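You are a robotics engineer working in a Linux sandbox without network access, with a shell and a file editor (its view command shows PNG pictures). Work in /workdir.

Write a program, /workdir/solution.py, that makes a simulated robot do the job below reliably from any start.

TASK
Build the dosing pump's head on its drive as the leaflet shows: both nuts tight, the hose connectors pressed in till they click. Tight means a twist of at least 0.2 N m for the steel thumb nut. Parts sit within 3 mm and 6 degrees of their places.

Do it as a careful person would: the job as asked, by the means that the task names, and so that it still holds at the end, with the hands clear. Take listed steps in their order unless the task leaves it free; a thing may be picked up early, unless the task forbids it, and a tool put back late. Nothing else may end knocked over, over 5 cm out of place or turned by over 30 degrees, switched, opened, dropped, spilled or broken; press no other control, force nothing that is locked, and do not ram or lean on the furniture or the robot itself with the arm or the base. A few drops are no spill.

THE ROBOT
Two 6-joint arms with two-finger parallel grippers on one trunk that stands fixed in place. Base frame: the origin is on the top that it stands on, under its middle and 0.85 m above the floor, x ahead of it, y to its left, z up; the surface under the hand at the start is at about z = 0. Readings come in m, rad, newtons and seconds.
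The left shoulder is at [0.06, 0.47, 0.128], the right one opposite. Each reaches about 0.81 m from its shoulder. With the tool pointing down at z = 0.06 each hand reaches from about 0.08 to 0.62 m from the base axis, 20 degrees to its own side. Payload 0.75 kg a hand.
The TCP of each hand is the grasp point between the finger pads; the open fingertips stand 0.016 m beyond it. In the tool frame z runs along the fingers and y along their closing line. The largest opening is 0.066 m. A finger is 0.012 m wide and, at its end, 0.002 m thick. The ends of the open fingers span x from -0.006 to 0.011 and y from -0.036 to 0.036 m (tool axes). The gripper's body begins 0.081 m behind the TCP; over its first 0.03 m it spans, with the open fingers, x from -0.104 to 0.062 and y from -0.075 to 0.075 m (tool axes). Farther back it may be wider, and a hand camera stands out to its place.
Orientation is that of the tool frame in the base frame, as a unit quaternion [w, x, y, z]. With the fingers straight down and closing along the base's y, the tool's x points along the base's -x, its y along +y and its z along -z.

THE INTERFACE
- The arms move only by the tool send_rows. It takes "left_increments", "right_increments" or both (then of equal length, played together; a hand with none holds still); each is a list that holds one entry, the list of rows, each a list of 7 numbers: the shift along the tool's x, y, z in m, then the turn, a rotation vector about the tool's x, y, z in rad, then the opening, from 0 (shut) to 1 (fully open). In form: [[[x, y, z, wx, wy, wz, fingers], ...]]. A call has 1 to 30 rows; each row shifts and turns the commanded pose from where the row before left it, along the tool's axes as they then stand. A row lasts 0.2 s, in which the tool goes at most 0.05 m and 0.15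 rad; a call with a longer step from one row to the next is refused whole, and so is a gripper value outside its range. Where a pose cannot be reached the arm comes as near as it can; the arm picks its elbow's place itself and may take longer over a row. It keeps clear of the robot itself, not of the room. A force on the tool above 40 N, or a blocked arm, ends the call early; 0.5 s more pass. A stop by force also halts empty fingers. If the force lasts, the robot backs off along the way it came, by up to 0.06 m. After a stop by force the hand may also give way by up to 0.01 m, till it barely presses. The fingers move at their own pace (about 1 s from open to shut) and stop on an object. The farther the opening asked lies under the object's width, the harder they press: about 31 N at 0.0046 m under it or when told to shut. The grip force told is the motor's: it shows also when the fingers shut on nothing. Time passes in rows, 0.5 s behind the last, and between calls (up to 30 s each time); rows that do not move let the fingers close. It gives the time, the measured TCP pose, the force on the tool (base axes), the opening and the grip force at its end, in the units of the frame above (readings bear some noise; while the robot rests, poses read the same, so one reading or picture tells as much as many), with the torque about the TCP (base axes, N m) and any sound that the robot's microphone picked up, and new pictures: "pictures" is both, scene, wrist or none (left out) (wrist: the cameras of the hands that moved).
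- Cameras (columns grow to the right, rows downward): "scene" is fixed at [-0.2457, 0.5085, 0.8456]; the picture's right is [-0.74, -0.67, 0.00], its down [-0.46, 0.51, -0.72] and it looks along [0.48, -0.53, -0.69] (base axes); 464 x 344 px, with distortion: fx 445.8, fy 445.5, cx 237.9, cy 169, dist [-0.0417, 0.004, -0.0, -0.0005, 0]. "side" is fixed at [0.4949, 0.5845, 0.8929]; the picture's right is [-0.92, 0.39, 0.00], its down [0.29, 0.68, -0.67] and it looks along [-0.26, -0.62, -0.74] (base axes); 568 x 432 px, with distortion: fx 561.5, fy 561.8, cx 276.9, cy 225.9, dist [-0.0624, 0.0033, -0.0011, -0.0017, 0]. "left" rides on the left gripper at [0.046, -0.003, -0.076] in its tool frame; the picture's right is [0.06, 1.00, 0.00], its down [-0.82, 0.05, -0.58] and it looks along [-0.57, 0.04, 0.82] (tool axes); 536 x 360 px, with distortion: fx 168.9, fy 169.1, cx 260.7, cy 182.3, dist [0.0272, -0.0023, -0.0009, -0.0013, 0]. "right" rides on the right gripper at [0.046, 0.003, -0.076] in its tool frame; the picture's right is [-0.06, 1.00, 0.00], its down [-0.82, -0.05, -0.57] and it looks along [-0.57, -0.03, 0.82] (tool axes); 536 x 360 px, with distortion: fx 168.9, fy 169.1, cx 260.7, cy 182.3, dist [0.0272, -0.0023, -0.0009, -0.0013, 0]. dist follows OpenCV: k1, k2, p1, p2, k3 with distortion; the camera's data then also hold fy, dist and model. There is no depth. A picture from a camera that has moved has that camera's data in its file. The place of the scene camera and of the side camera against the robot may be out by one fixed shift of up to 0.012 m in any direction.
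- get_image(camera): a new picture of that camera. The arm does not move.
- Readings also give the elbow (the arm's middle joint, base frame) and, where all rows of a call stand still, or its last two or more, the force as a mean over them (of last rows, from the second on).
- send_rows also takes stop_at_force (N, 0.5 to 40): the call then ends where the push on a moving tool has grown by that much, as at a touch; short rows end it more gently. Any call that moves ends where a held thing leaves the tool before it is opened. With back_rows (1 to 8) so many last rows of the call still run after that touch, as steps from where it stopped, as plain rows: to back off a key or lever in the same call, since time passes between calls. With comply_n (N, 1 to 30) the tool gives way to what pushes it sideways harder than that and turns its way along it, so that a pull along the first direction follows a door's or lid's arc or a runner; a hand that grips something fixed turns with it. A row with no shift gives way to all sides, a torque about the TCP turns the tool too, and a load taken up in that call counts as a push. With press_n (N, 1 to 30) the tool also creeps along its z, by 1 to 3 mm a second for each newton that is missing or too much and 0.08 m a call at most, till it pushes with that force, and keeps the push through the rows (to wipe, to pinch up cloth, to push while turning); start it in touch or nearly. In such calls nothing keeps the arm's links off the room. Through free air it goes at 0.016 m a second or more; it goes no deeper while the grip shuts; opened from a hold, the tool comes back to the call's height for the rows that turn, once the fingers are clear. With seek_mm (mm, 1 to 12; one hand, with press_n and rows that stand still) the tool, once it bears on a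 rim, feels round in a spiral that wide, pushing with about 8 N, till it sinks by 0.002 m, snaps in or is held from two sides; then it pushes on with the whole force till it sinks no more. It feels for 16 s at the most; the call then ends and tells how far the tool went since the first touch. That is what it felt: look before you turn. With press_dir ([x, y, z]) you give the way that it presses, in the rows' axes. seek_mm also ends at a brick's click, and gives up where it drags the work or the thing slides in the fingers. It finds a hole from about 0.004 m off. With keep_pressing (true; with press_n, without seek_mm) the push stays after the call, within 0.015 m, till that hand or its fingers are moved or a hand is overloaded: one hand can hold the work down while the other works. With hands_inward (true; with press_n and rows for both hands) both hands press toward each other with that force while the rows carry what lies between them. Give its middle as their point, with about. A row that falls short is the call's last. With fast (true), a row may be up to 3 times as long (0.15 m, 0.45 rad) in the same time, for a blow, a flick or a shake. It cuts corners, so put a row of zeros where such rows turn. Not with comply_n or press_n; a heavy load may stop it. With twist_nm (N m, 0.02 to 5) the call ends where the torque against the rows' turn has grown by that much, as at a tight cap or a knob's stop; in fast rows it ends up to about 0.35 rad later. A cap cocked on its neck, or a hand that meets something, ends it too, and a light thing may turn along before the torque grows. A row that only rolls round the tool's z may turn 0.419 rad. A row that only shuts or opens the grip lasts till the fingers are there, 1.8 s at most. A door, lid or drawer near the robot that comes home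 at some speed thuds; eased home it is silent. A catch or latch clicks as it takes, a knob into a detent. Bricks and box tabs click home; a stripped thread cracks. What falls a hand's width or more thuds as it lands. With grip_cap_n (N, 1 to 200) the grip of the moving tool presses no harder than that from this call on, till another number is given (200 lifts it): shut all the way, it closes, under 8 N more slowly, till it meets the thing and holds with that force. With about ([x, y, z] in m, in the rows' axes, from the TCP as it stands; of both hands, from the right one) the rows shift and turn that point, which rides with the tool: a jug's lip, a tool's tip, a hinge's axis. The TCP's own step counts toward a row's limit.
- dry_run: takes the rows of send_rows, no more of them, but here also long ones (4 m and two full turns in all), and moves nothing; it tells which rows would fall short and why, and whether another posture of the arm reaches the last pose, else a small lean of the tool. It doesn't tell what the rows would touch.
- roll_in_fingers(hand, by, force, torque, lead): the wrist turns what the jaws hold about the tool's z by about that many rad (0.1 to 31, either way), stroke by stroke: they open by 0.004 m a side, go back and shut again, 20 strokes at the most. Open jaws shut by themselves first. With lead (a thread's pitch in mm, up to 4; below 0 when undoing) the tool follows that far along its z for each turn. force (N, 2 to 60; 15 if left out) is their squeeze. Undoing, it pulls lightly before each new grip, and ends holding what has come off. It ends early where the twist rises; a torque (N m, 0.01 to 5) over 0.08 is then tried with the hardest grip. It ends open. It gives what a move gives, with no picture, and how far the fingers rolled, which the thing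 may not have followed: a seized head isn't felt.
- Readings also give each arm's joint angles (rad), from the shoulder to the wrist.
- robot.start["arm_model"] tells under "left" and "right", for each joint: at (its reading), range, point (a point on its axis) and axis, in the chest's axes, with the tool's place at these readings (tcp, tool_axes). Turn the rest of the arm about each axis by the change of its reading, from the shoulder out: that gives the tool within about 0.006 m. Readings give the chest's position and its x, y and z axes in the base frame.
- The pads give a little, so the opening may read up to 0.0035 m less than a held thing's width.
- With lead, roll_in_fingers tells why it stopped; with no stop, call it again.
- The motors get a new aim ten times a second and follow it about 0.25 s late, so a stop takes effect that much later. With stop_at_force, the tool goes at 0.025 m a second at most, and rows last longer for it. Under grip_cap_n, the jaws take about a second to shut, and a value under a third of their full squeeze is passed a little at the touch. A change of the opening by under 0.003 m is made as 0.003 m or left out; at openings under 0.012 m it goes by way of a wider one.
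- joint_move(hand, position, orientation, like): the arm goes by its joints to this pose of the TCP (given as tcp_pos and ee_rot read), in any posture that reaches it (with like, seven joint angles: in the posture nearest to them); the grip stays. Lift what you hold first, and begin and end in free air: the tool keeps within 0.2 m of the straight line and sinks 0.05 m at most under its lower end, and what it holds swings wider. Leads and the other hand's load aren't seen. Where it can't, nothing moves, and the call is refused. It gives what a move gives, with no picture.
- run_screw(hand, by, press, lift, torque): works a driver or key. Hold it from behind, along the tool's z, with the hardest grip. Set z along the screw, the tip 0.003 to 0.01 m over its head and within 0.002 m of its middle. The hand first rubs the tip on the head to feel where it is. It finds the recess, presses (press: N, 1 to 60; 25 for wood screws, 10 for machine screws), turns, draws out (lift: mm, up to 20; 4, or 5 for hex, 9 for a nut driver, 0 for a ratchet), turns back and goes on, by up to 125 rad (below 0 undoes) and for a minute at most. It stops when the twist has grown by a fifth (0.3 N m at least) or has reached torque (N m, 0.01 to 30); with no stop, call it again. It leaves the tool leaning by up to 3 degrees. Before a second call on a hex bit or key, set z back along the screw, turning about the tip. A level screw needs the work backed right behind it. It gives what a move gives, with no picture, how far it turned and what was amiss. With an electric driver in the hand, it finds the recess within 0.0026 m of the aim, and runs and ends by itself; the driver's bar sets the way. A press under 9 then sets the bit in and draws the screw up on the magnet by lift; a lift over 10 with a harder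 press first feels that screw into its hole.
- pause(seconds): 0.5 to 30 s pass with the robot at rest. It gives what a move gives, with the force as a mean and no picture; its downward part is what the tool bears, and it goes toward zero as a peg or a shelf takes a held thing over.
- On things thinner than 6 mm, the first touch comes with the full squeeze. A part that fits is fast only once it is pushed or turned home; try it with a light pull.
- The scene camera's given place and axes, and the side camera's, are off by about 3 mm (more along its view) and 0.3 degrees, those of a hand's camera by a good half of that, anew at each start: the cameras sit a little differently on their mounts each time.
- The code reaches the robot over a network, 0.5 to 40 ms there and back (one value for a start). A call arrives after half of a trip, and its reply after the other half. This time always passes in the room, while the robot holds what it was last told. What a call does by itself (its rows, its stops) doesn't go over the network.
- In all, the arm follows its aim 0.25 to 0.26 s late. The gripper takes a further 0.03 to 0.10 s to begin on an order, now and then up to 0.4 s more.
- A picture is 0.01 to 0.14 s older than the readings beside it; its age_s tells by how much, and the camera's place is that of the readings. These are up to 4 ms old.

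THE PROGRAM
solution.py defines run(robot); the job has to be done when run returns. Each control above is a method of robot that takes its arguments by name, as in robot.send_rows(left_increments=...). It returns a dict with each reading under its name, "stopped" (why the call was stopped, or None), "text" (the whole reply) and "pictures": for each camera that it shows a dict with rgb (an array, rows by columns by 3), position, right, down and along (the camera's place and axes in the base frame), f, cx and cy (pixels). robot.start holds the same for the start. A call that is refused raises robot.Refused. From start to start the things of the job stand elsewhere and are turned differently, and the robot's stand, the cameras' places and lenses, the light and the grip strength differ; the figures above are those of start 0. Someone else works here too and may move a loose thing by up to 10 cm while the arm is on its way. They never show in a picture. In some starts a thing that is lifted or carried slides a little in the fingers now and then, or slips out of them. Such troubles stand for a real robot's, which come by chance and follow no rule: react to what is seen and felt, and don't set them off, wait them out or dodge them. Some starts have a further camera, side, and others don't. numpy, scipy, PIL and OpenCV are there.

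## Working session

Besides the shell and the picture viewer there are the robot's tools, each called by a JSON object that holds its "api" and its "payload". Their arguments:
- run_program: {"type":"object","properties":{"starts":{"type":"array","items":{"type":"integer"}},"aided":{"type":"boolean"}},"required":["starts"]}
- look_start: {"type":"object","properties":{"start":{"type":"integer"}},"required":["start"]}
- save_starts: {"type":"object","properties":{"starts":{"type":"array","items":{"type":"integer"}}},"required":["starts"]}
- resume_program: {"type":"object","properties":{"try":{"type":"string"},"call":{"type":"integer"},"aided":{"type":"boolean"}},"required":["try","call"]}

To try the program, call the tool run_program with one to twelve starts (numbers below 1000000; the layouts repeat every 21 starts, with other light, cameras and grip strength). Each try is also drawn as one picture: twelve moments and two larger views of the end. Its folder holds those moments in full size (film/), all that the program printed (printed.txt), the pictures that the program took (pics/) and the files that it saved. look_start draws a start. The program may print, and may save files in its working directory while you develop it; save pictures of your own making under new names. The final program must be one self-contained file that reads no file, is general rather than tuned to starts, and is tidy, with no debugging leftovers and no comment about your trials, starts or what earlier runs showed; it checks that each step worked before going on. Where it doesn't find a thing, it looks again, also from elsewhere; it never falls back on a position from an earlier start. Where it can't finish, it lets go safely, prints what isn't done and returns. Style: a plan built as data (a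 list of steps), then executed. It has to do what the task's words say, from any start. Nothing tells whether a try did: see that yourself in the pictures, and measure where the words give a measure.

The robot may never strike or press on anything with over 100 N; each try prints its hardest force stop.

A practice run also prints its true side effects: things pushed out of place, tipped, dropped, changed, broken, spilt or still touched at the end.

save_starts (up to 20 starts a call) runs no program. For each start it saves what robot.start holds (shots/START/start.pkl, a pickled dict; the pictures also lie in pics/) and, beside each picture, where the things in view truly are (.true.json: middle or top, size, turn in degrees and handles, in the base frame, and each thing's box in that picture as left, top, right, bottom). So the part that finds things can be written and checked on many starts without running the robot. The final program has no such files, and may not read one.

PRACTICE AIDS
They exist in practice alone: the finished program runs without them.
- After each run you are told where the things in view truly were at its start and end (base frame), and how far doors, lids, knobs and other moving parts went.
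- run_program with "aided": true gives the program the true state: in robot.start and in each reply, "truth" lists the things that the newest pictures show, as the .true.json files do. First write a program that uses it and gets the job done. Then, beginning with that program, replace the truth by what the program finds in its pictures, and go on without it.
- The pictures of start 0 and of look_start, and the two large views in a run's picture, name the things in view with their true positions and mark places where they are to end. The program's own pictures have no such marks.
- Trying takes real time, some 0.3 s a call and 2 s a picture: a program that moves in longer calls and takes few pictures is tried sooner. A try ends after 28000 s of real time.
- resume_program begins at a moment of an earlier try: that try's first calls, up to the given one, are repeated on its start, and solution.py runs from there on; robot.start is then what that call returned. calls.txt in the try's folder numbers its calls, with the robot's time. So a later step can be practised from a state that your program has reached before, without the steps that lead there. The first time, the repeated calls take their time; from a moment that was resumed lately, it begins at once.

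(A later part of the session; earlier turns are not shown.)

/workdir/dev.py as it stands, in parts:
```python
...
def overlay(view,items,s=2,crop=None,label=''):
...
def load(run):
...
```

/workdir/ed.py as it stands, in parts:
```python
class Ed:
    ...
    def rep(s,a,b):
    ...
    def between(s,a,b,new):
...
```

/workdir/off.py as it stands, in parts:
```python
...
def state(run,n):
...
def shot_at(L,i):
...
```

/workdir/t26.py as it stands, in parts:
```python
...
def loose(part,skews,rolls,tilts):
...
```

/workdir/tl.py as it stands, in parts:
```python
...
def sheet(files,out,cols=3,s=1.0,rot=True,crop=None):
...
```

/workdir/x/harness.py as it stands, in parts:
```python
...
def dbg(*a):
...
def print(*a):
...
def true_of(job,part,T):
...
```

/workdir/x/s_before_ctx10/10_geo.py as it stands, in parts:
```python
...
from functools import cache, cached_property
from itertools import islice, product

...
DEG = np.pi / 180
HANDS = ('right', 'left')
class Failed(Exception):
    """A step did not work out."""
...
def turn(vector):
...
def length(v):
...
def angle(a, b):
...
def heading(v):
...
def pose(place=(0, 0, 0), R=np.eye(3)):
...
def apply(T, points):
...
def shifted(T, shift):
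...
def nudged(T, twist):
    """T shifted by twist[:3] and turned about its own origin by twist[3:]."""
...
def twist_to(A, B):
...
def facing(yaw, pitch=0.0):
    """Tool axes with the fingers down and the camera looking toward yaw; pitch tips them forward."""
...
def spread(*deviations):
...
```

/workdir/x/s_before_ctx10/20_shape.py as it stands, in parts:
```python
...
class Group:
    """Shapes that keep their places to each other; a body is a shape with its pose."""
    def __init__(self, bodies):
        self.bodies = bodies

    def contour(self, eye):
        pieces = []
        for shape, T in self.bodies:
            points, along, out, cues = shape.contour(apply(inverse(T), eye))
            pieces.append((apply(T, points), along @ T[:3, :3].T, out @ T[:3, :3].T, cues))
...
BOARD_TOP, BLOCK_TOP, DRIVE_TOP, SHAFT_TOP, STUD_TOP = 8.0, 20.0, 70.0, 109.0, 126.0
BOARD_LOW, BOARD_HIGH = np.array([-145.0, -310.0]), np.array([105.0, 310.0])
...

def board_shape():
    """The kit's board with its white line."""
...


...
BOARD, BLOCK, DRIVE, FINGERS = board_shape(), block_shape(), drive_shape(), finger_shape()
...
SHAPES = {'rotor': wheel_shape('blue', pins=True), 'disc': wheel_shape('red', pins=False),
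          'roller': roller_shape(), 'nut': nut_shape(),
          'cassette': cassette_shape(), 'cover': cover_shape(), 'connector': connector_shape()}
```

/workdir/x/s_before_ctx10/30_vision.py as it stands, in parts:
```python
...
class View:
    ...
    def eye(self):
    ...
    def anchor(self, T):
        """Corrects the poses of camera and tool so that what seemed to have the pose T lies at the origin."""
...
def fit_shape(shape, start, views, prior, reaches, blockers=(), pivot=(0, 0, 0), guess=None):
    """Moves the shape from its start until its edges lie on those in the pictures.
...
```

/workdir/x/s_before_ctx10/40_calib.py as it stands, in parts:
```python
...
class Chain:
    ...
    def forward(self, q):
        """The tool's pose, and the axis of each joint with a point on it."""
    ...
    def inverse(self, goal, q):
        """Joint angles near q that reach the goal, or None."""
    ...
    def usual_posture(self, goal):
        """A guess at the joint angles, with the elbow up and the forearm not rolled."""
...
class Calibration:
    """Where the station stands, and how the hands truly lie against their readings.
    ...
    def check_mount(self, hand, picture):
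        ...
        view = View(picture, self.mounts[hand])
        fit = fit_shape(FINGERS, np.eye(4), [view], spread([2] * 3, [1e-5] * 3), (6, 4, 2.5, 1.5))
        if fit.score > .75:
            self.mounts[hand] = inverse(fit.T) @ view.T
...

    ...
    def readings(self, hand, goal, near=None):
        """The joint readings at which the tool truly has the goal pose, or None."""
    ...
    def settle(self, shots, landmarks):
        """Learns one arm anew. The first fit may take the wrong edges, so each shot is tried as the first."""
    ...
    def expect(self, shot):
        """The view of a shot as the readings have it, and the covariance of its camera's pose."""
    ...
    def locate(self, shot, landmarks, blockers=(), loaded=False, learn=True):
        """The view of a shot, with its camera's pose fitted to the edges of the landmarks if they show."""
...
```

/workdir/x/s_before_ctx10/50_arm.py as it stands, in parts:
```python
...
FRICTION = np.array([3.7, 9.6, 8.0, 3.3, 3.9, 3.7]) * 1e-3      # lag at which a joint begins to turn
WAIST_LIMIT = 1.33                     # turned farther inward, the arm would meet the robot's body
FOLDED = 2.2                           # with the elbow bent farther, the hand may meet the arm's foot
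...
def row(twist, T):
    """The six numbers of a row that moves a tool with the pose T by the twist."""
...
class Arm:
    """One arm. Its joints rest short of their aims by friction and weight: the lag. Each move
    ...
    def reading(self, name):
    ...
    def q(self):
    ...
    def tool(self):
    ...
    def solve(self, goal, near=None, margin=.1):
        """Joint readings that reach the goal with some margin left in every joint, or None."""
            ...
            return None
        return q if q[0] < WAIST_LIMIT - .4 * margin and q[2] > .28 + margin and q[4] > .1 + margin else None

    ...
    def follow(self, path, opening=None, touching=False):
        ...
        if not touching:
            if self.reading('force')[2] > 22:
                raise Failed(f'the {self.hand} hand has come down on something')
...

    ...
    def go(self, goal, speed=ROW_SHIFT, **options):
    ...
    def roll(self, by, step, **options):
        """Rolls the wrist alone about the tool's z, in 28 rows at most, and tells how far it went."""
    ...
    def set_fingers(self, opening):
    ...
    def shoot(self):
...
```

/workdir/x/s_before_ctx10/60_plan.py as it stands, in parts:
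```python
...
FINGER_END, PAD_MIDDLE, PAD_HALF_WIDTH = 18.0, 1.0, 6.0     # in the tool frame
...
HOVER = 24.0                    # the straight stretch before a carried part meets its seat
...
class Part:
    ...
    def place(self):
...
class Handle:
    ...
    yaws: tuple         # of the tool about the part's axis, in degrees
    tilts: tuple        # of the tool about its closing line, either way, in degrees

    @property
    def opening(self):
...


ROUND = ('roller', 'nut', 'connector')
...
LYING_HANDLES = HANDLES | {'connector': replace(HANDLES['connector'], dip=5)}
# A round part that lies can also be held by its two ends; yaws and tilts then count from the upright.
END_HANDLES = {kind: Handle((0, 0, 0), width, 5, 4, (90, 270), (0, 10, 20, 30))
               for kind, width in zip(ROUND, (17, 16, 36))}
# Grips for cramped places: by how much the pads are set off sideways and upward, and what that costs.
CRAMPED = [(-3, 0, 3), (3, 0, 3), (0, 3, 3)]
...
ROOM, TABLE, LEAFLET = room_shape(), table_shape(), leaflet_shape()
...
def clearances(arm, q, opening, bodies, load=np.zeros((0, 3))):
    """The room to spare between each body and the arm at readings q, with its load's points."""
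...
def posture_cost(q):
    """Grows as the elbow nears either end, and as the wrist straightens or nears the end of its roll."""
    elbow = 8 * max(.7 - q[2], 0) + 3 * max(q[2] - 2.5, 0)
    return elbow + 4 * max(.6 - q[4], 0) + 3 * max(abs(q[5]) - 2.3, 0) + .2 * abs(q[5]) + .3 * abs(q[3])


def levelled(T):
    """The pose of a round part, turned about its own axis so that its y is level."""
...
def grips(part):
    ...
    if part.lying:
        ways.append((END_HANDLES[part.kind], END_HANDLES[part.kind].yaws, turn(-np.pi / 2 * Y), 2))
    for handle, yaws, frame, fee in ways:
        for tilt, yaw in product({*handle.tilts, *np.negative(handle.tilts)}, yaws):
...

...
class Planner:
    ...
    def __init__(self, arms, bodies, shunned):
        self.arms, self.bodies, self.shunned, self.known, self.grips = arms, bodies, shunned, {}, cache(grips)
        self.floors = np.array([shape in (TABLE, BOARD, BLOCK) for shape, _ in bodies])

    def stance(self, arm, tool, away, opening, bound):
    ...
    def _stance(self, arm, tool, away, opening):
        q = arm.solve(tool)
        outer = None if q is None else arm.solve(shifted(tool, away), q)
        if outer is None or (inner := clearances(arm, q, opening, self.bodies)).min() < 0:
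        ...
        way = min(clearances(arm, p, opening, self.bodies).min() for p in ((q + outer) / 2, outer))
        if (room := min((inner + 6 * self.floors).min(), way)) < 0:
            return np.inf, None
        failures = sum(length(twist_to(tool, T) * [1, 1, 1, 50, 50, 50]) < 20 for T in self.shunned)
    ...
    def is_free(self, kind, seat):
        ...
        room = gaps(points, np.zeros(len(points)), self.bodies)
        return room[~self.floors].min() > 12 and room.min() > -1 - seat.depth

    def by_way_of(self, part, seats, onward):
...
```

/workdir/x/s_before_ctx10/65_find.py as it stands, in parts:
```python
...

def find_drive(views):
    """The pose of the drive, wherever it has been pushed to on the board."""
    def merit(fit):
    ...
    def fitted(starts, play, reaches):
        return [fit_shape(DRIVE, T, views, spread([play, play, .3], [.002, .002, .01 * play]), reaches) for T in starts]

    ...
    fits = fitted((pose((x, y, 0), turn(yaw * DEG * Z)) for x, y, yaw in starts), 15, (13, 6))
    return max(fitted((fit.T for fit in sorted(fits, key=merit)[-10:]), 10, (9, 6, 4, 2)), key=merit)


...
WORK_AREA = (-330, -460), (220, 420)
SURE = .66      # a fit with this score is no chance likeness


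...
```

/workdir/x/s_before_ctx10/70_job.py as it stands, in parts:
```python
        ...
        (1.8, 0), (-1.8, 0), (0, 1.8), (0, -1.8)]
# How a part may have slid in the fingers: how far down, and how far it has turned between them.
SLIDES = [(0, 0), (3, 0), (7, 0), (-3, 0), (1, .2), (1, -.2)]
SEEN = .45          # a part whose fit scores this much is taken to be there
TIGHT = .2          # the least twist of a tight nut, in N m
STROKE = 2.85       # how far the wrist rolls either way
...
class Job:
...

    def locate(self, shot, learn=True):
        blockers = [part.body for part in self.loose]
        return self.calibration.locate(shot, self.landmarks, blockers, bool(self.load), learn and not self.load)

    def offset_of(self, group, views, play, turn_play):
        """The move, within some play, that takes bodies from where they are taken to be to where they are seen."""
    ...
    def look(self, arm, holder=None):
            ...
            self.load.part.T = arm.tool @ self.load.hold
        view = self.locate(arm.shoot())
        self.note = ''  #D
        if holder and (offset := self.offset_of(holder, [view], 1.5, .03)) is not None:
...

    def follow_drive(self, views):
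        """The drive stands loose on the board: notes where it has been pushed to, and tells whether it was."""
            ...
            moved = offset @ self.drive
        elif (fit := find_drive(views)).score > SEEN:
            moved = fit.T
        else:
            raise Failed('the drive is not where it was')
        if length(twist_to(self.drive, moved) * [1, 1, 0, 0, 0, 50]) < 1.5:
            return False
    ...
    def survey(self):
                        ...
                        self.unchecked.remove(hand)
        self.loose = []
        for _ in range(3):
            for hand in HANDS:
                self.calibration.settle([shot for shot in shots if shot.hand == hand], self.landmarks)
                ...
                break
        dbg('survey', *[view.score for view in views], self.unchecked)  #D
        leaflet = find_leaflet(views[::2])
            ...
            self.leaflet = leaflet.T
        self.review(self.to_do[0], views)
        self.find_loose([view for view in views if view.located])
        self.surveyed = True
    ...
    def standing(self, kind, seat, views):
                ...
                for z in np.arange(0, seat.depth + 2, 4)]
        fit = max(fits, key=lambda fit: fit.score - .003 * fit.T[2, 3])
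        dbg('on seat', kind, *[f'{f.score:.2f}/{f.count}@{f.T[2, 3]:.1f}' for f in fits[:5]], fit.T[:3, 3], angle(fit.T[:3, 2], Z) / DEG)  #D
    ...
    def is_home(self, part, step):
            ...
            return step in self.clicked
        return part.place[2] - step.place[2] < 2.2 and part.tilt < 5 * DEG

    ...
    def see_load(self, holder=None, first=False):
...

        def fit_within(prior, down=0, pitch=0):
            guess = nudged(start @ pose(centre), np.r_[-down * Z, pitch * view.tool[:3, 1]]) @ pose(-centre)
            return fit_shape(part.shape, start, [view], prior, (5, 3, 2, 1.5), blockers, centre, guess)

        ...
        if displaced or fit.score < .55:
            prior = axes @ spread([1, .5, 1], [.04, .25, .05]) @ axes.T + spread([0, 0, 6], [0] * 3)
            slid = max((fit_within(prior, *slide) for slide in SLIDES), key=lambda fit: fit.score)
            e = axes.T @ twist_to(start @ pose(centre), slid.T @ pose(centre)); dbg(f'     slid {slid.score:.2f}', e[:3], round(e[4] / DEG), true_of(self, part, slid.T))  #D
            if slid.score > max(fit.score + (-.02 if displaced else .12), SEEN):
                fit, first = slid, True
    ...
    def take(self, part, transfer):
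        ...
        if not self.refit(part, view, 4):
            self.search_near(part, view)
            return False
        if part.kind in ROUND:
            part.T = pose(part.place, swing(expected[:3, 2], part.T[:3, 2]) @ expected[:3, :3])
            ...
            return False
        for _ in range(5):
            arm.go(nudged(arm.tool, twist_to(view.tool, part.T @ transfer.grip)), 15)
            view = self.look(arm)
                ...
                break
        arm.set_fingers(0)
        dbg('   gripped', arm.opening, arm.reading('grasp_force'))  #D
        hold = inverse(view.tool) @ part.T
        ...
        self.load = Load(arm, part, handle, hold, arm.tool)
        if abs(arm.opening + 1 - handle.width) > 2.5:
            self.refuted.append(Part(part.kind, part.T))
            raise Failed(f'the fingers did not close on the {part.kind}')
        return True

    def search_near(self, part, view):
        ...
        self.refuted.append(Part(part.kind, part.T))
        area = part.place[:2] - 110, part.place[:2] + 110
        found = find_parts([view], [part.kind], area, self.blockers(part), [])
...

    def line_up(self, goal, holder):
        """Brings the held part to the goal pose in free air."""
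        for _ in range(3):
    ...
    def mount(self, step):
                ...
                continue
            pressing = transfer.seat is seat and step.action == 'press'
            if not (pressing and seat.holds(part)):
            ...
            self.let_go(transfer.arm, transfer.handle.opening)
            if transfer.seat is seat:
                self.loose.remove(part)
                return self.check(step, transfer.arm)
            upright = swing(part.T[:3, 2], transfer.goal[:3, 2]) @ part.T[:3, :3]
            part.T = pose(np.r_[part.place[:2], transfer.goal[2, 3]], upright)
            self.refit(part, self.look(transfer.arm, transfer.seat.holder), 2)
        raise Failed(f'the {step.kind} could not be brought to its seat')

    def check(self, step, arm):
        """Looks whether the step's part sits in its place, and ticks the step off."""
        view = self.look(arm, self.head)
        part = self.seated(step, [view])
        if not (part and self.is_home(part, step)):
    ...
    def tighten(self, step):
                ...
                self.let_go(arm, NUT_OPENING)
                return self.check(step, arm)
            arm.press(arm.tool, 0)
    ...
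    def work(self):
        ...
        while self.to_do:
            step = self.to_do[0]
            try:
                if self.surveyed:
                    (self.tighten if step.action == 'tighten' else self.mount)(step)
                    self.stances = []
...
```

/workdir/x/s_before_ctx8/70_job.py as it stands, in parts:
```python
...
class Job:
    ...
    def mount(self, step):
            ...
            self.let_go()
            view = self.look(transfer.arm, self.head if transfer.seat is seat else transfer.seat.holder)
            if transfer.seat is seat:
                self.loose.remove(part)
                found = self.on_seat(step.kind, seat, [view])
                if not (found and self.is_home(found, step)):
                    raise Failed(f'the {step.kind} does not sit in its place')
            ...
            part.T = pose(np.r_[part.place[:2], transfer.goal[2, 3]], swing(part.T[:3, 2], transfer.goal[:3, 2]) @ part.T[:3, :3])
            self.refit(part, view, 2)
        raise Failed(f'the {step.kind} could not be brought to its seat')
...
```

View /workdir/v/a.png

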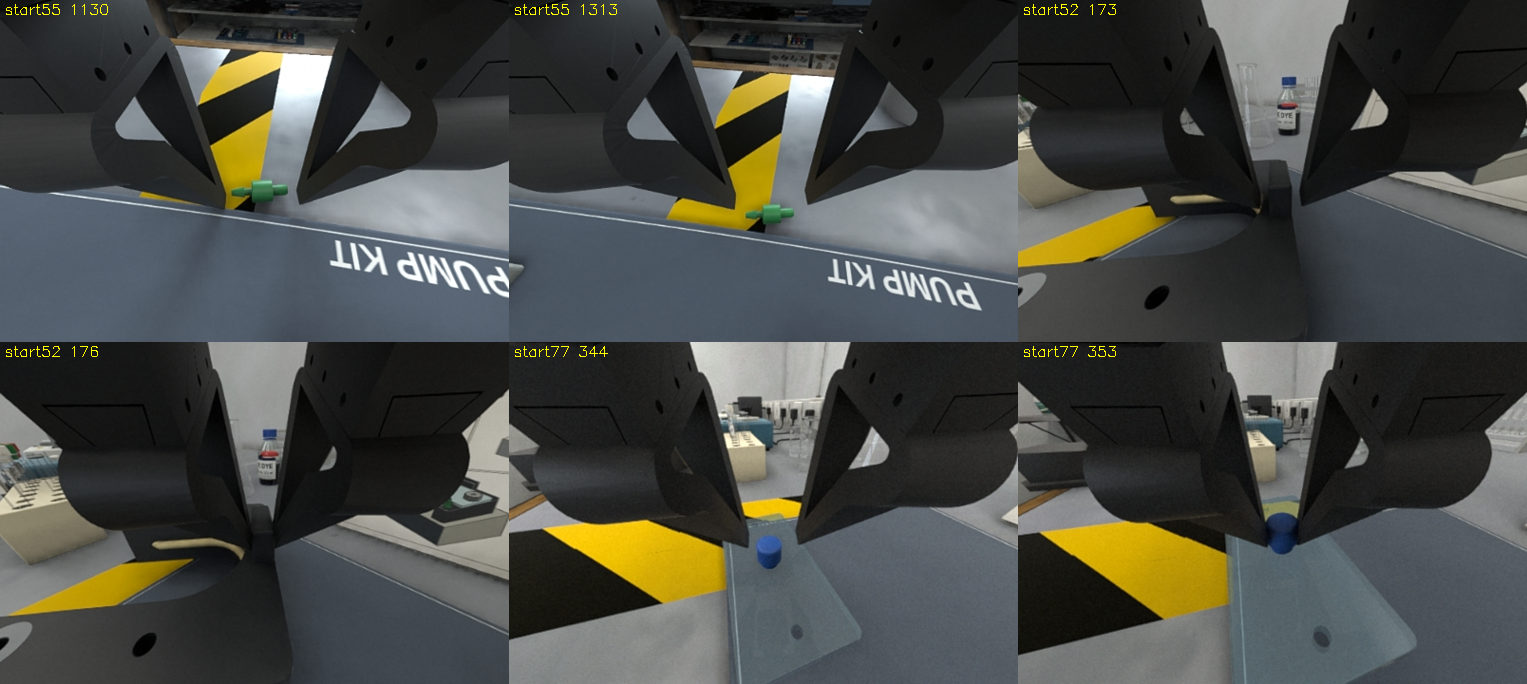

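```bash
cd /workdir; cat ed.py
python3 - <<'E'
from ed import Ed
Ed('40_calib.py').rep("""        fit = fit_shape(FINGERS, np.eye(4), [view], spread([2] * 3, [1e-5] * 3), (6, 4, 2.5, 1.5))
""","""        fit = max((fit_shape(FINGERS, np.eye(4), [view], spread([2] * 3, [1e-5] * 3), (6, 4, 2.5, 1.5), guess=pose(off))
                   for off in product((0, -3, 3), repeat=3)), key=lambda fit: fit.score)
""")
e=Ed('60_plan.py')
e.rep("""    tilts: tuple        # of the tool about its closing line, either way, in degrees
""","""    tilts: tuple        # of the tool about its closing line, either way, in degrees
    skew: float = 0.0   # how far the closing line is from square to the part's axis, in degrees
""")
e.rep("""# Grips for cramped places:""","""# If neither will do, it is gripped askew. It turns in the fingers then, but can be laid elsewhere.
SKEW_HANDLES = {kind: [replace(LYING_HANDLES[kind], play=2 + skew / 5, skew=skew, tilts=(0, 8, 15, 25, 35),
                               yaws=(skew, -skew, 180 + skew, 180 - skew)) for skew in (20, 40, 60)]
                for kind in ROUND}
# Grips for cramped places:""")
e.rep("""        ways.append((END_HANDLES[part.kind], END_HANDLES[part.kind].yaws, turn(-np.pi / 2 * Y), 2))
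""","""        ways += [(handle, handle.yaws, turn(-np.pi / 2 * Y), 7 + handle.skew / 20 if handle.skew else 2)
                 for handle in (END_HANDLES[part.kind], *SKEW_HANDLES[part.kind])]
""")
e.rep("""        if (room := min((inner + 6 * self.floors).min(), way)) < 0:
""","""        beneath = (TABLE, BLOCK, BOARD) if ground(apply(tool, FINGER_END * Z)) else (TABLE,)
        if (room := min((inner + [6 * (shape in beneath) for shape, _ in self.bodies]).min(), way)) < 0:
""")
e.rep("""        self.floors = np.array([shape in (TABLE, BOARD, BLOCK) for shape, _ in bodies])
""","")
e.rep("""        return room[~self.floors].min() > 12 and room.min() > -1 - seat.depth
""","""        return (room > [-1 - seat.depth if shape in (TABLE, BOARD, BLOCK) else 12 for shape, _ in self.bodies]).all()
""")
Ed('50_arm.py').rep("self.reading('force')[2] > 22","self.reading('force')[2] > 27")
e=Ed('65_find.py')
e.rep('''def find_drive(views):
    """The pose of the drive, wherever it has been pushed to on the board."""''','''def find_drive(head, views):
    """The pose of the drive with what is mounted on it, wherever it has been pushed to on the board."""''')
e.rep("fit_shape(DRIVE, T, views","fit_shape(head, T, views")
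e=Ed('70_job.py')
e.rep("""        elif (fit := find_drive(views)).score > SEEN:
""","""        elif (fit := find_drive(self.head.moved(inverse(self.drive)), views)).score > SEEN:
""")
Ed('20_shape.py').rep("""        self.bodies = bodies

""","""        self.bodies = bodies

    def moved(self, by):
        return Group([(shape, by @ T) for shape, T in self.bodies])

""")
e=Ed('70_job.py')
e.rep("""        self.loose = []
        for _ in range(3):
""","""        step = self.to_do[0]
        self.loose = [Part(step.kind, self.home(step))]         # it may be there, and hide the drive's edges
        for _ in range(3):
""")
e.rep("""        self.review(self.to_do[0], views)
""","""        self.loose = []
        self.review(step, views)
""")
e.rep("""# How a part may have slid in the fingers: how far down, and how far it has turned between them.
SLIDES = [(0, 0), (3, 0), (7, 0), (-3, 0), (1, .2), (1, -.2)]
""","""# How a part may have slid in the fingers: how far down, how far along the pads, and how far it has turned.
SLIDES = [(0, 0, 0), (3, 0, 0), (7, 0, 0), (-3, 0, 0), (0, 3, 0), (0, -3, 0), (1, 0, .2), (1, 0, -.2)]
""")
e.rep("""        def fit_within(prior, down=0, pitch=0):
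            guess = nudged(start @ pose(centre), np.r_[-down * Z, pitch * view.tool[:3, 1]]) @ pose(-centre)
""","""        def fit_within(prior, down=0, along=0, pitch=0):
            slide = np.r_[along * view.tool[:3, 0] - down * Z, pitch * view.tool[:3, 1]]
            guess = nudged(start @ pose(centre), slide) @ pose(-centre)
""")
e.rep("spread([1, .5, 1], [.04, .25, .05])","spread([2, .7, 1], [.04, .25, .05])")
e.rep("if slid.score > max(fit.score + (-.02 if displaced else .12), SEEN):","if slid.seen and slid.score > fit.score + (-.02 if displaced else .12):")
e.between("        for _ in range(5):\n            arm.go(nudged(arm.tool, twist_to(view.tool, part.T @ transfer.grip)), 15)","        arm.set_fingers(0)\n        dbg('   gripped'","""        back = 0
        for _ in range(6):
            arm.go(nudged(arm.tool, twist_to(view.tool, part.T @ transfer.grip @ pose(-back * Z))), 15)
            view = self.look(arm)
            self.refit(part, view, 1)
            miss = (inverse(view.tool) @ part.T @ transfer.grip)[:3, 3]
            dbg('   grip miss', miss, arm.reading('force')[2], true_of(self, part, part.T))  #D
            if length(miss * [.7, .5, 1]) < 1.2:
                break
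            back = 8 * (not back and miss[2] > 2 and arm.reading('force')[2] > 9)     # a finger stands on something
""")
e.rep("        if abs(arm.opening + 1 - handle.width) > 2.5:\n            self.refuted","        if not -2.5 < arm.opening + 1 - handle.width < 2.5 + handle.skew / 3:\n            self.refuted")
e.rep("""            self.search_near(part, view)
            return False
""","""            self.refuted.append(Part(part.kind, part.T))
            self.search_near(part, view)
            return False
""")
e.rep("""        self.refuted.append(Part(part.kind, part.T))
        area = part.place""","""        area = part.place""")
e.rep("""    def line_up(self, goal, holder):
""","""    def shift(self, transfer):
        \"\"\"Lays a part that is gripped askew on its stop, and looks how it has come to lie.\"\"\"
        arm, part, put = transfer.arm, self.load.part, transfer.goal @ transfer.grip
        self.load.aloft = True
        arm.go(shifted(arm.tool, 30 * Z), 15)
        self.travel(arm, shifted(put, HOVER * Z), then=shifted(put, 10 * Z))
        arm.go(nudged(arm.tool, twist_to(self.look(arm).tool, put)), 5, touching=True)
        self.let_go(arm, transfer.handle.opening)
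        part.T = transfer.goal
        self.search_near(part, self.look(arm))

    def line_up(self, goal, holder):
""")
e.rep("""            pressing = transfer.seat is seat""","""            if transfer.handle.skew:
                self.shift(transfer)
                continue
            pressing = transfer.seat is seat""")
E
grep -n "gripped', arm.opening" -B14 -A8 s/70_job.py; grep -n "def ground" s/*.py
```

```text
class Ed:
    def __init__(s,f): s.f='/workdir/s/'+f if '/' not in f else f; s.t=open(s.f).read()
    def rep(s,a,b):
        assert s.t.count(a)==1,(s.t.count(a),a); s.t=s.t.replace(a,b); open(s.f,'w').write(s.t); return s
    def between(s,a,b,new):
        i=s.t.index(a); j=s.t.index(b,i+1) if b else len(s.t); s.t=s.t[:i]+new+s.t[j:]; open(s.f,'w').write(s.t); return s
349-        change = twist_to(expected, part.T)
350-        if length(change[:3]) > 8 or length(change[3:]) > 15 * DEG:
351-            return False
352-        back = 0
353-        for _ in range(6):
354-            arm.go(nudged(arm.tool, twist_to(view.tool, part.T @ transfer.grip @ pose(-back * Z))), 15)
355-            view = self.look(arm)
356-            self.refit(part, view, 1)
357-            miss = (inverse(view.tool) @ part.T @ transfer.grip)[:3, 3]
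358-            dbg('   grip miss', miss, arm.reading('force')[2], true_of(self, part, part.T))  #D
359-            if length(miss * [.7, .5, 1]) < 1.2:
360-                break
361-            back = 8 * (not back and miss[2] > 2 and arm.reading('force')[2] > 9)     # a finger stands on something
362-        arm.set_fingers(0)
363:        dbg('   gripped', arm.opening, arm.reading('grasp_force'))  #D
364-        hold = inverse(view.tool) @ part.T
365-        hold[1, 3] -= apply(hold, np.array(handle.centre, float))[1]        # the fingers centre what they grip
366-        self.load = Load(arm, part, handle, hold, arm.tool)
367-        if not -2.5 < arm.opening + 1 - handle.width < 2.5 + handle.skew / 3:
368-            self.refuted.append(Part(part.kind, part.T))
369-            raise Failed(f'the fingers did not close on the {part.kind}')
370-        return True
371-
s/65_find.py:71:def ground(place):
```

```bash
cd /workdir; python3 - <<'E'
from ed import Ed
g='''def ground(place):
    """The height of the board or the table there."""
    return BOARD_TOP * ((place[:2] > BOARD_LOW).all() and (place[:2] < BOARD_HIGH).all())


'''
Ed('65_find.py').rep(g,'')
Ed('20_shape.py').rep("def board_shape():",g+"def board_shape():")
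Ed('70_job.py').rep("""        arm.set_fingers(0)
        dbg('   gripped', arm.opening""","""        if length(miss) > 6:
            raise Failed(f'the hand does not get to the {part.kind}')
        arm.set_fingers(0)
        dbg('   gripped', arm.opening""")
E
cat > t29.py <<'E'
from t10 import *
from off import state
for run in ('029_start50','029_start72'):
    job=state(run,13); job.shunned=[]; step=job.to_do[0]; t=time.time()
    print([(p.kind,p.place.round(),round(heading(p.T[:3,2])/DEG)) for p in job.loose])
    part,route=job.choose(step.kind,job.seat(step))
    print([(t.arm.hand,round(t.cost,1),t.handle.skew,t.goal[:3,3].round().tolist(),round(angle((t.goal@t.grip)[:3,2],-Z)/DEG)) for t in route],time.time()-t)
E
python3 t29.py; cat /tmp/run10.sh
```

```text
[('connector', array([-111.,  -44.,   15.]), 141)]
cd /workdir; export OMP_NUM_THREADS=1; (python3 t10.py 0 1 2 3 4 5 6 7 8 9 10 > /tmp/a.txt 2>&1 & python3 t10.py 11 12 13 14 15 16 17 18 19 20 > /tmp/b.txt 2>&1; wait); cat /tmp/a.txt /tmp/b.txt | sed 's/ r..\[r[2-5]\/[0-9]*\]//g; s/ dis\[r[2-5]\/0\]//'Traceback (most recent call last):
  File "/workdir/t29.py", line 6, in <module>
    part,route=job.choose(step.kind,job.seat(step))
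               ~~~~~~~~~~^^^^^^^^^^^^^^^^^^^^^^^^^^
  File "/workdir/s/70_job.py", line 522, in choose
    raise Failed(f'no {kind} was found that a hand can bring to its seat')
dev.Failed: no connector was found that a hand can bring to its seat
```

```bash
cd /workdir; cat > t30.py <<'E'
from t10 import *
from off import state
for run in ('029_start50','029_start72'):
    job=state(run,13); part=job.loose[0]; part.T=levelled(part.T); B=job.bodies(part); print(job.calibration.values[:9],part.place,heading(part.T[:3,2])/DEG)
    P=Planner(job.arms.values(),B,[]); arm=job.arms['right']; n=0
    for h,g,c in grips(part):
        T=part.T@g; q=job.calibration.readings('right',T); o=job.calibration.readings('right',shifted(T,-32*T[:3,2]))
        cl=clearances(arm,q,h.opening,B); st=P.stance(arm,T,-32*T[:3,2],h.opening,99)
        if cl.min()>-1 and max(q[0],o[0])<1.34: print(h.skew,h.width,'yaw %.0f lean %.0f'%(heading(-T[:3,0])/DEG,angle(T[:3,2],-Z)/DEG),q[[0,2,4,5]],'%.2f'%o[0],'%.1f'%cl.min(),cl.argmin(),'%.1f %.1f'%(c,st))
E
python3 t30.py
```

```text
[318.84 -88.62   0.02  -0.04  -0.01   0.     0.08   0.03   0.01] [-110.72  -43.68   14.94] 141.01454325061601
60 13.6 yaw 21 lean 15 [1.3  2.14 0.69 1.08] 1.32 1.1 2 11.0 inf
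[333.76 -91.1    0.    -0.01  -0.     0.01   0.04  -0.02  -0.01] [-97.06  59.7   14.7 ] 166.72802846782864
0.0 13.6 yaw -13 lean 15 [1.31 1.53 1.13 1.67] 1.32 0.9 2 1.0 inf
0.0 13.6 yaw -13 lean 15 [1.31 1.53 1.13 1.68] 1.33 0.1 2 4.0 inf
0.0 13.6 yaw -13 lean 15 [1.3  1.52 1.13 1.67] 1.32 0.1 4 4.0 inf
0.0 13.6 yaw -13 lean 15 [1.31 1.52 1.13 1.67] 1.33 3.7 4 4.0 inf
20 13.6 yaw 7 lean 15 [1.3  1.62 1.   1.34] 1.31 0.9 2 9.0 inf
```

```bash
cd /workdir; cat build.py; ls x; cat > x/exp_waist.py <<'E'


def run(robot):
    cal = Calibration(robot.start)
    for hand in HANDS:
        arm = Arm(robot, hand, cal); ch = arm.chain
        def test(q):
            un = np.r_[0.6, q[1:]]
            ps = [arm.q] + list(np.linspace(arm.q, un, 8)[1:]) + list(np.linspace(un, q, 12)[1:])
            poses = [ch.forward(p)[0] for p in ps]
            rows = [[*row(twist_to(a, b), a), 1.0] for a, b in zip(poses, poses[1:])]
            return robot.dry_run(**{hand + '_increments': [rows]})['text']
        sgn = 1 if hand == 'right' else -1
        for r, z, pitch in [(r, z, p) for r in (300, 380, 450, 520) for z, p in ((25, 0), (25, 25), (120, 0))][:12 if hand == 'right' else 4]:
            T = pose((60 + r, -470 * sgn, z), facing(0, pitch * DEG))
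            q = ch.inverse(T, ch.usual_posture(T))
            if q is None: print(hand, r, z, pitch, 'none'); continue
            lo, hi, why = 1.0, 1.9, ''
            for _ in range(8):
                q[0] = (lo + hi) / 2
                t = test(q)
                if 'fall short' in t: hi, why = q[0], t
                else: lo = q[0]
            q[0] = lo; T, _, pts = ch.forward(q)
            print(hand, r, z, pitch, 'limit %.3f' % lo, 'tcp', T[:3, 3].round(), 'wrist', pts[4].round(), 'elbow', pts[2].round(), why[:260] if r == 450 and z == 25 else '')
E
cat s/10_geo.py s/20_shape.py s/30_vision.py s/40_calib.py s/50_arm.py x/exp_waist.py > solution.py
```

```text
"""python3 build.py final | dev [NAME=value ...]"""
import glob,sys
src=''.join(open(f).read() for f in sorted(glob.glob('/workdir/s/[0-9]*.py')))
if sys.argv[1]=='final': src=''.join(l for l in src.splitlines(True) if not l.rstrip().endswith('#D'))
else: src+=open('/workdir/x/harness.py').read()+''.join(a+'\n' for a in sys.argv[2:])
compile(src,'solution.py','exec'); open('/workdir/solution.py','w').write(src); print(len(src.splitlines()),'lines')
dry1.py
exp1.py
harness.py
m1.py
m2.py
m3.py
m4.py
s_before_ctx10
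s_before_ctx8
s_before_ctx9
```

{"api": "run_program", "payload": {"starts": [0]}}

```text
start 0: the program ran to its end; ended at 2 s after 128 calls; force stops 0; side effects: none; picture: runs/030_start0/film.png
truly, at the start (base frame, m): pump drive middle [0.323, -0.087, 0.067], turned -90.0 degrees; pump rotor middle [0.369, -0.229, 0.025], turned -45.0 degrees; pump roller middle [0.301, 0.029, 0.017], turned -4.0 degrees; pump roller middle [0.385, 0.016, 0.017], turned -99.0 degrees; pump roller middle [0.487, -0.305, 0.009], turned 10.0 degrees; pump roller middle [0.488, -0.27, 0.009], turned -25.0 degrees; rotor disc middle [0.391, -0.339, 0.013], turned 145.0 degrees; tube cassette middle [0.355, 0.113, 0.038], turned -90.0 degrees; pump cover middle [0.177, 0.149, 0.021], turned 30.0 degrees; steel thumb nut middle [0.199, 0.011, 0.016], turned -22.0 degrees; hose connector middle [0.274, -0.198, 0.015], turned -74.0 degrees; steel thumb nut middle [0.282, -0.273, 0.016], turned -180.0 degrees; hose connector middle [0.265, -0.463, 0.007], turned 175.0 degrees; water bottle cap middle [0.52, 0.49, 0.164], turned -85.0 degrees; small beaker middle [0.39, 0.495, 0.034], turned -120.0 degrees; lab beaker middle [0.38, 0.39, 0.048], turned -70.0 degrees
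truly, at the end (base frame, m): pump drive middle [0.323, -0.087, 0.067], turned -90.0 degrees; pump rotor middle [0.369, -0.229, 0.025], turned -45.0 degrees; pump roller middle [0.301, 0.029, 0.017], turned -4.0 degrees; pump roller middle [0.385, 0.016, 0.017], turned -99.0 degrees; pump roller middle [0.487, -0.305, 0.009], turned 10.0 degrees; pump roller middle [0.488, -0.27, 0.009], turned -25.0 degrees; rotor disc middle [0.391, -0.339, 0.013], turned 145.0 degrees; tube cassette middle [0.355, 0.113, 0.038], turned -90.0 degrees; pump cover middle [0.177, 0.149, 0.021], turned 30.0 degrees; steel thumb nut middle [0.199, 0.011, 0.016], turned -22.0 degrees; hose connector middle [0.274, -0.198, 0.015], turned -74.0 degrees; steel thumb nut middle [0.282, -0.273, 0.016], turned -180.0 degrees; hose connector middle [0.265, -0.463, 0.007], turned 175.0 degrees; water bottle cap middle [0.52, 0.49, 0.164], turned -85.0 degrees; small beaker middle [0.39, 0.495, 0.034], turned -120.0 degrees; lab beaker middle [0.38, 0.39, 0.048], turned -70.0 degrees
right 300 25 0 limit 1.348 tcp [ 126. -178.   25.] wrist [ 126. -177.  225.] elbow [  77. -396.  424.] 
right 300 25 25 limit 1.352 tcp [ 125. -177.   25.] wrist [ 107. -260.  206.] elbow [  64. -451.  433.] 
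right 300 120 0 limit 1.345 tcp [ 127. -178.  120.] wrist [ 127. -178.  320.] elbow [  65. -448.  433.] 
right 380 25 0 limit 1.348 tcp [144. -99.  25.] wrist [144. -99. 225.] elbow [  90. -336.  401.] 
right 380 25 25 limit 1.348 tcp [144. -99.  25.] wrist [ 125. -182.  206.] elbow [  79. -386.  421.] 
right 380 120 0 limit 1.341 tcp [ 147. -100.  120.] wrist [ 147. -100.  320.] elbow [  82. -376.  418.] 
right 450 25 0 limit 1.345 tcp [161. -32.  25.] wrist [161. -32. 225.] elbow [ 102. -287.  370.] right hand would fall short: row 18 (row 18: the arm would meet the robot's body; short by 0.004 m and 0.0 rad; no clear posture reaches the last pose from here; it does with the tool turned by [-0.14, 0.227, 0.0] rad about the base axes)
right 450 25 25 limit 1.348 tcp [159. -31.  25.] wrist [ 141. -113.  206.] elbow [  90. -336.  401.] right hand would fall short: row 18 (row 18: the arm would meet the robot's body; short by 0.004 m and 0.0 rad; no clear posture reaches the last pose from here; it does with the tool turned by [-0.14, 0.209, 0.07] rad about the base axes)
right 450 120 0 limit 1.345 tcp [161. -32. 120.] wrist [161. -32. 320.] elbow [  96. -316.  390.] 
right 520 25 0 limit 1.345 tcp [177.  37.  25.] wrist [177.  37. 225.] elbow [ 113. -240.  322.] 
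right 520 25 25 limit 1.348 tcp [175.  37.  25.] wrist [156. -45. 206.] elbow [ 101. -289.  371.] 
right 520 120 0 limit 1.341 tcp [178.  36. 120.] wrist [178.  36. 320.] elbow [ 110. -255.  340.] 
left 300 25 0 limit 1.348 tcp [126. 177.  25.] wrist [126. 177. 225.] elbow [ 77. 396. 424.] 
left 300 25 25 limit 1.352 tcp [125. 177.  25.] wrist [107. 259. 206.] elbow [ 64. 451. 433.] 
left 300 120 0 limit 1.345 tcp [127. 178. 120.] wrist [127. 178. 320.] elbow [ 65. 448. 433.] 
left 380 25 0 limit 1.348 tcp [144.  99.  25.] wrist [144.  99. 225.] elbow [ 90. 336. 401.]
```

```bash
cd /workdir; python3 - <<'E'
from ed import Ed
e=Ed('50_arm.py')
e.rep("WAIST_LIMIT = 1.33 ","WAIST_LIMIT = 1.34 ").rep("q[0] < WAIST_LIMIT - .4 * margin","q[0] < WAIST_LIMIT - .17 * margin")
e=Ed('60_plan.py')
e.rep('''    """Grows as the elbow nears either end, and as the wrist straightens or nears the end of its roll."""
    elbow = 8 * max(.7 - q[2], 0) + 3 * max(q[2] - 2.5, 0)
    return elbow + 4''','''    """Grows as the waist or the elbow nears an end, and as the wrist straightens or nears the end of its roll."""
    arm = 70 * max(q[0] - 1.28, 0) + 8 * max(.7 - q[2], 0) + 3 * max(q[2] - 2.5, 0)
    return arm + 4''')
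e.rep("arm.solve(shifted(tool, away), q)","arm.solve(shifted(tool, away), q, margin=.05)")
e.rep("tilts=(0, 8, 15, 25, 35),","tilts=(0, 5, 10, 14, 18, 25, 35),")
e.rep("for skew in (20, 40, 60)]","for skew in (15, 30, 45, 60, 72)]")
e.rep("play=2 + skew / 5","play=3 + skew / 6")
E
python3 t29.py; sed -i "s/^sets=.*/sets={'old':lambda p:[g for g in grips(p) if not g[0].skew],'skew':lambda p:[g for g in grips(p) if g[0].skew]}/; /^ 'both'/d" t26.py
(timeout 560 python3 t26.py "(332,-90)" > /tmp/c1.txt &  timeout 560 python3 t26.py "(315,-60)" > /tmp/c2.txt; wait); cat /tmp/c1.txt /tmp/c2.txt | grep "front\|back"
```

```text
[('connector', array([-111.,  -44.,   15.]), 141)]
[('right', np.float64(17.1), 60, [50.0, -135.0, 15.0], 14), ('right', np.float64(7.6), 0.0, [-95.0, -235.0, 28.0], 45), ('right', np.float64(4.0), 0.0, [-52.0, 46.0, 117.0], 0)] 6.579165697097778
[('connector', array([-97.,  60.,  15.]), 167)]
[('right', np.float64(9.5), 0.0, [-10.0, -135.0, 15.0], 15), ('right', np.float64(7.7), 0.0, [-95.0, -235.0, 28.0], 45), ('right', np.float64(3.9), 0.0, [-52.0, 46.0, 117.0], 0)] 5.222484111785889
(332, -90) front 4 ...... ..s.ss .ss.ss .ss.ss ...ss. ...... 
(332, -90) front 12 ..s... .ss.ss .ss.ss .ssXss ...s.. ...... 
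(332, -90) front 25 ...... ...s.. ...... ..s.s. ...... ...... 
(332, -90) back 4 .ss.s. .ss.s. .XXXX. 
(332, -90) back 12 .s..s. .ss.s. .ssXss 
(332, -90) back 25 .s.... ...... ss.ss. 
(315, -60) front 4 ...... .ssXXs .sXXXs .sXXXX ...ss. ...... 
(315, -60) front 12 ...s.. .ssXss .ssXss .ssXss ...s.. ...... 
(315, -60) front 25 ...... ...sXs ....s. ..sXss s..... ...... 
(315, -60) back 4 .ss.s. .ss.s. XXXXXX 
(315, -60) back 12 .s..s. .ss.s. ssXXXs 
(315, -60) back 25 ...... ...... ss.Xs. 
```

```bash
cd /workdir; python3 - <<'E'
from ed import Ed
Ed('60_plan.py').rep("(90, 270), (0, 10, 20, 30))","(90, 270), (0, 5, 10, 14, 20, 30))")
E
cat > t31.py <<'E'
from off import *
ims=[]
for run,n,i in (('029_start50',7,253),('029_start74',6,293)):
    job=state(run,n); st,L=load(run); step=job.to_do[0]; job.loose=[p for p in job.loose if p.kind!=step.kind]
    shot,t=shot_at(L,i)
    for blk in (0,1):
        if blk: job.loose.append(Part(step.kind,job.home(step)))
        v0,_=job.calibration.expect(shot); view=job.locate(shot,learn=False); print('loc',view.score,view.count,view.T[:3,3]-v0.T[:3,3])
        off=job.offset_of(job.head,[view],1.5,.03); print(job.note)
        if off is not None: view.anchor(off)
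        if blk: job.loose.pop()
        job.seated(step,[view])
    ims.append(overlay(view,job.landmarks.bodies+[(SHAPES[step.kind],job.home(step))],2)[330:720,230:900])
sheet(ims,'v/a.png',2,1,rot=False)
E
python3 t31.py
```

```text
loc 0.47103844013098733 318 [0. 0. 0.]
holder 0.08/137 [ 0.5  0.1 -0. ] 0.4
on seat cover 0.26/71@109.6 0.69/72@113.4 0.31/69@116.3 0.12/81@121.8 0.21/87@125.5 [  1.47   0.38 113.4 ] 0.38
loc 0.5965580858959858 129 [-2.25 -0.94 -0.74]
holder 0.52/88 [ 0.1 -0.1 -0.1] -0.2
on seat cover 0.75/71@110.5 0.77/71@111.5 0.25/69@115.0 0.12/64@121.1 0.22/87@124.8 [ -0.6   -0.75 111.52] 0.5
loc 0.5418128850750058 307 [0. 0. 0.]
holder 0.20/55 [-0.2  0.1  0. ] -0.3
on seat cassette 0.90/114@72.6 0.90/113@72.8 0.24/117@79.3 0.26/119@81.2 0.15/124@84.6 [ 0.25 -0.01 72.81] 0.16
loc 0.7435421475963866 222 [-0.29  0.57 -2.09]
holder 1.00/21 [ 0.8 -0.   0.1] -0.2
on seat cassette 0.86/115@70.2 0.43/118@71.6 0.22/121@78.5 0.10/122@82.3 0.11/124@85.2 [-1.07  0.23 70.16] 0.46
```

View /workdir/v/a.png

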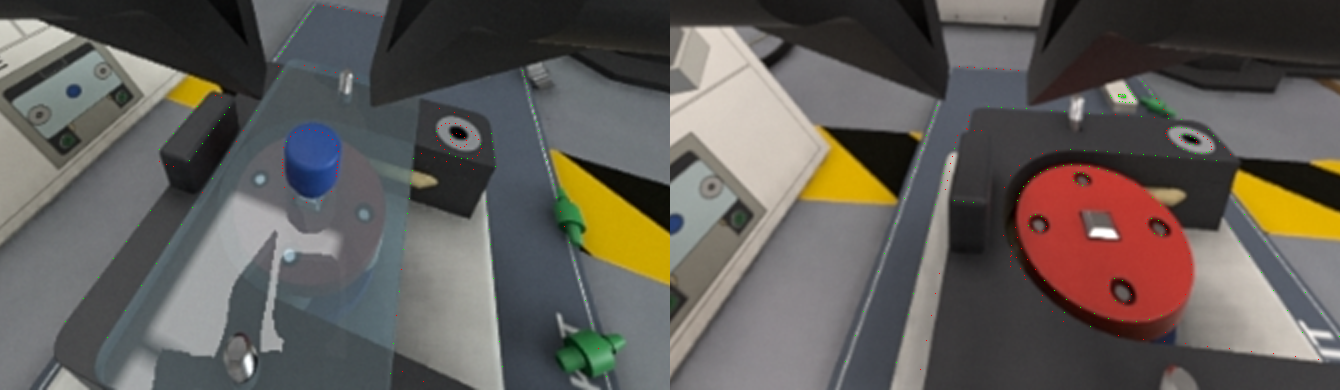

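```bash
cd /workdir; python3 - <<'E'
from ed import Ed
e=Ed('70_job.py')
e.rep("""            if transfer.seat is seat:
                self.loose.remove(part)
                return self.check(step, transfer.arm)
""","""            view = self.look(transfer.arm, self.head if transfer.seat is seat else transfer.seat.holder)
            if transfer.seat is seat:
                self.loose.remove(part)
                return self.check(step, view)
""")
e.rep("self.refit(part, self.look(transfer.arm, transfer.seat.holder), 2)","self.refit(part, view, 2)")
e.rep('''    def check(self, step, arm):
        """Looks whether the step's part sits in its place, and ticks the step off."""
        view = self.look(arm, self.head)
''','''    def check(self, step, view):
        """Ticks the step off if the view shows its part in its place."""
''')
e.rep("                return self.check(step, arm)","                return self.check(step, self.look(arm, self.head))")
e.rep("fit = max(fits, key=lambda fit: fit.score - .003 * fit.T[2, 3])","fit = max(fits, key=lambda fit: fit.score + .05 * (fit.T[2, 3] - seat.poses[0][2, 3] < HOME))")
e.rep("part.place[2] - step.place[2] < 2.2 and","part.place[2] - step.place[2] < HOME and")
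e.rep("TIGHT = .2 ","HOME = 2.2          # a part that is no higher over its place than this is all the way down\nTIGHT = .2 ")
E
cat > t32.py <<'E'
from off import *
import t20
job=state('029_start74',6); st,L=load('029_start74')
shots=[shot_at(L,i+1)[0] for i in range(294,326) if L[i][0]=='get_image']
step=job.to_do[0]; job.loose=[Part(step.kind,job.home(step))]
for hand in HANDS: job.calibration.settle([s for s in shots if s.hand==hand],job.landmarks)
views=[job.locate(s,learn=False) for s in shots]; print([round(v.score,2) for v in views]); print(job.follow_drive(views)); job.loose=[]
job.review(step,views); print(job.done[-1].name)
t=time.time(); f=find_drive(job.head,nearest(views,np.eye(4),5)); print(f.score,f.count,f.T[:3,3],time.time()-t)
E
sed -i '/import t20/d' t32.py; python3 t32.py; python3 build.py dev SETBACKS=4
```

```text
settle right 1427 1427 1428 1429 1428 1428 1428 1427 1429 1427
settle left 634 634 634 635 634
[0.77, 0.82, 0.89, 0.83, 0.85, 0.92, 0.86, 0.95, 0.83, 1.0, 1.0, 0.98, 0.94, 0.95, 0.81]
drive holder 1.00/11 [-0.1 -0.1 -0. ] -0.0
2231 lines
Traceback (most recent call last):
  File "/workdir/t32.py", line 6, in <module>
    views=[job.locate(s,learn=False) for s in shots]; print([round(v.score,2) for v in views]); print(job.follow_drive(views)); job.loose=[]
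                                                                                                      ~~~~~~~~~~~~~~~~^^^^^^^
  File "/workdir/s/70_job.py", line 147, in follow_drive
    raise Failed('the drive is not where it was')
dev.Failed: the drive is not where it was
```

```bash
cd /workdir; python3 - <<'E'
from ed import Ed
Ed('20_shape.py').rep("""    def moved(self, by):
        return Group([(shape, by @ T) for shape, T in self.bodies])

""","")
e=Ed('65_find.py')
e.rep('''    """The pose of the drive with what is mounted on it, wherever it has been pushed to on the board."""''','''    """The move that takes the drive, with what is on it, to wherever it has been pushed on the board; or None."""''')
e.rep("""    return max(fitted((fit.T for fit in sorted(fits, key=merit)[-10:]), 10, (9, 6, 4, 2)), key=merit)
""","""    fit = max(fitted((fit.T for fit in sorted(fits, key=merit)[-10:]), 10, (9, 6, 4, 2)), key=merit)
    return fit.T if fit.score > SEEN else None
""")
e.rep("SURE = .66      # a fit with this score is no chance likeness\n","SEEN = .45      # what fits with this score is taken to be there\nSURE = .66      # a fit with this score is no chance likeness\n")
e=Ed('70_job.py')
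e.rep("SEEN = .45          # a part whose fit scores this much is taken to be there\n","")
e.between("    def follow_drive(self, views):","        if length(twist_to(self.drive, moved)",'''    def follow_drive(self, views, maybe):
        """The drive stands loose: notes where it has been pushed to, and tells whether it was. A body may be on it."""
        views, heads = nearest(views, self.drive, 5), [self.head, Group(self.head.bodies + [maybe])]
        offsets = chain((self.offset_of(head, views, 8, .08) for head in heads),
                        (find_drive(head, views) for head in heads))
        moved = next((offset @ self.drive for offset in offsets if offset is not None), None)
        dbg('drive', self.note)  #D
        if moved is None:
            raise Failed('the drive is not where it was')
''')
e.between("        step = self.to_do[0]\n        self.loose = [Part(step.kind","        dbg('survey'","""        step, self.loose = self.to_do[0], []
        for _ in range(3):
            for hand in HANDS:
                self.calibration.settle([shot for shot in shots if shot.hand == hand], self.landmarks)
            maybe = SHAPES[step.kind], self.home(step)
            views = [self.calibration.locate(shot, self.landmarks, [maybe], learn=False) for shot in shots]
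            if not self.follow_drive(views, maybe):
                break
""")
e.rep("        self.loose = []\n        self.review(step, views)","        self.review(step, views)")
e.rep('''    def locate(self, shot, learn=True):
        blockers = [part.body for part in self.loose]
        return self.calibration.locate(shot, self.landmarks, blockers, bool(self.load), learn and not self.load)

''','')
e.rep("""        view = self.locate(arm.shoot())
""","""        blockers = [part.body for part in self.loose]
        view = self.calibration.locate(arm.shoot(), self.landmarks, blockers, bool(self.load), learn=not self.load)
""")
Ed('10_geo.py').rep("from itertools import islice, product","from itertools import chain, islice, product")
E
grep -n "chain" s/*.py | grep -v "self.chain\|arm.chain\|chains" 
cat > t32.py <<'E'
from off import *
for a,b in ((294,326),(235,266)):
    job=state('029_start74',6); st,L=load('029_start74')
    shots=[shot_at(L,i+1)[0] for i in range(a,b) if L[i][0]=='get_image']
    step=job.to_do[0]; job.loose=[]; maybe=SHAPES[step.kind],job.home(step)
    for hand in HANDS: job.calibration.settle([s for s in shots if s.hand==hand],job.landmarks)
    views=[job.calibration.locate(s,job.landmarks,[maybe],learn=False) for s in shots]; print([round(v.score,2) for v in views]); print(job.follow_drive(views,maybe))
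    job.review(step,views); print(job.done[-1].name)
    job.drive=pose((40,-60,0),turn(.3*Z))
    t=time.time(); f=find_drive(job.head,nearest(views,np.eye(4),5)); print(f if f is None else twist_to(np.eye(4),f@job.drive),time.time()-t)
E
python3 t32.py
```

```text
s/10_geo.py:9:from itertools import chain, islice, product
s/40_calib.py:146:        q = chain.inverse(goal, chain.usual_posture(goal) if near is None else near + self._bend(hand, near))
s/70_job.py:136:        offsets = chain((self.offset_of(head, views, 8, .08) for head in heads),
settle right 1427 1427 1428 1429 1428 1428 1428 1427 1429 1427
settle left 634 634 634 635 634
[0.77, 0.82, 0.89, 0.83, 0.85, 0.92, 0.86, 0.95, 0.83, 1.0, 1.0, 0.98, 0.94, 0.95, 0.81]
drive holder 0.74/556 [-0.7  0.1 -0. ] 0.0
False
on seat cassette 0.82/331@70.2 0.82/332@70.3 0.57/330@72.3 0.18/313@78.8 0.09/302@86.0 [-0.8   0.22 70.31] 0.1
cassette on the studs
[-0.7   0.11  0.01 -0.    0.    0.  ] 12.872981071472168
settle right 1934 1931 1934 1934 1936 1932 1933 1932 1932 1933
settle left 559 559 558 559 558
[0.83, 0.77, 0.84, 0.76, 0.84, 0.86, 0.84, 0.92, 0.69, 0.76, 0.84, 0.97, 0.91, 0.93, 0.81]
drive holder 0.92/306 [ 0.2 -0.1  0.1] 0.0
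False
on seat cassette 0.13/465@72.1 0.14/460@74.9 0.14/452@76.6 0.13/456@81.9 0.13/456@85.1 [ 0.3  -0.52 72.09] 0.39
disc on the pins
[ 0.16 -0.15  0.18 -0.   -0.   -0.  ] 7.004816055297852
```

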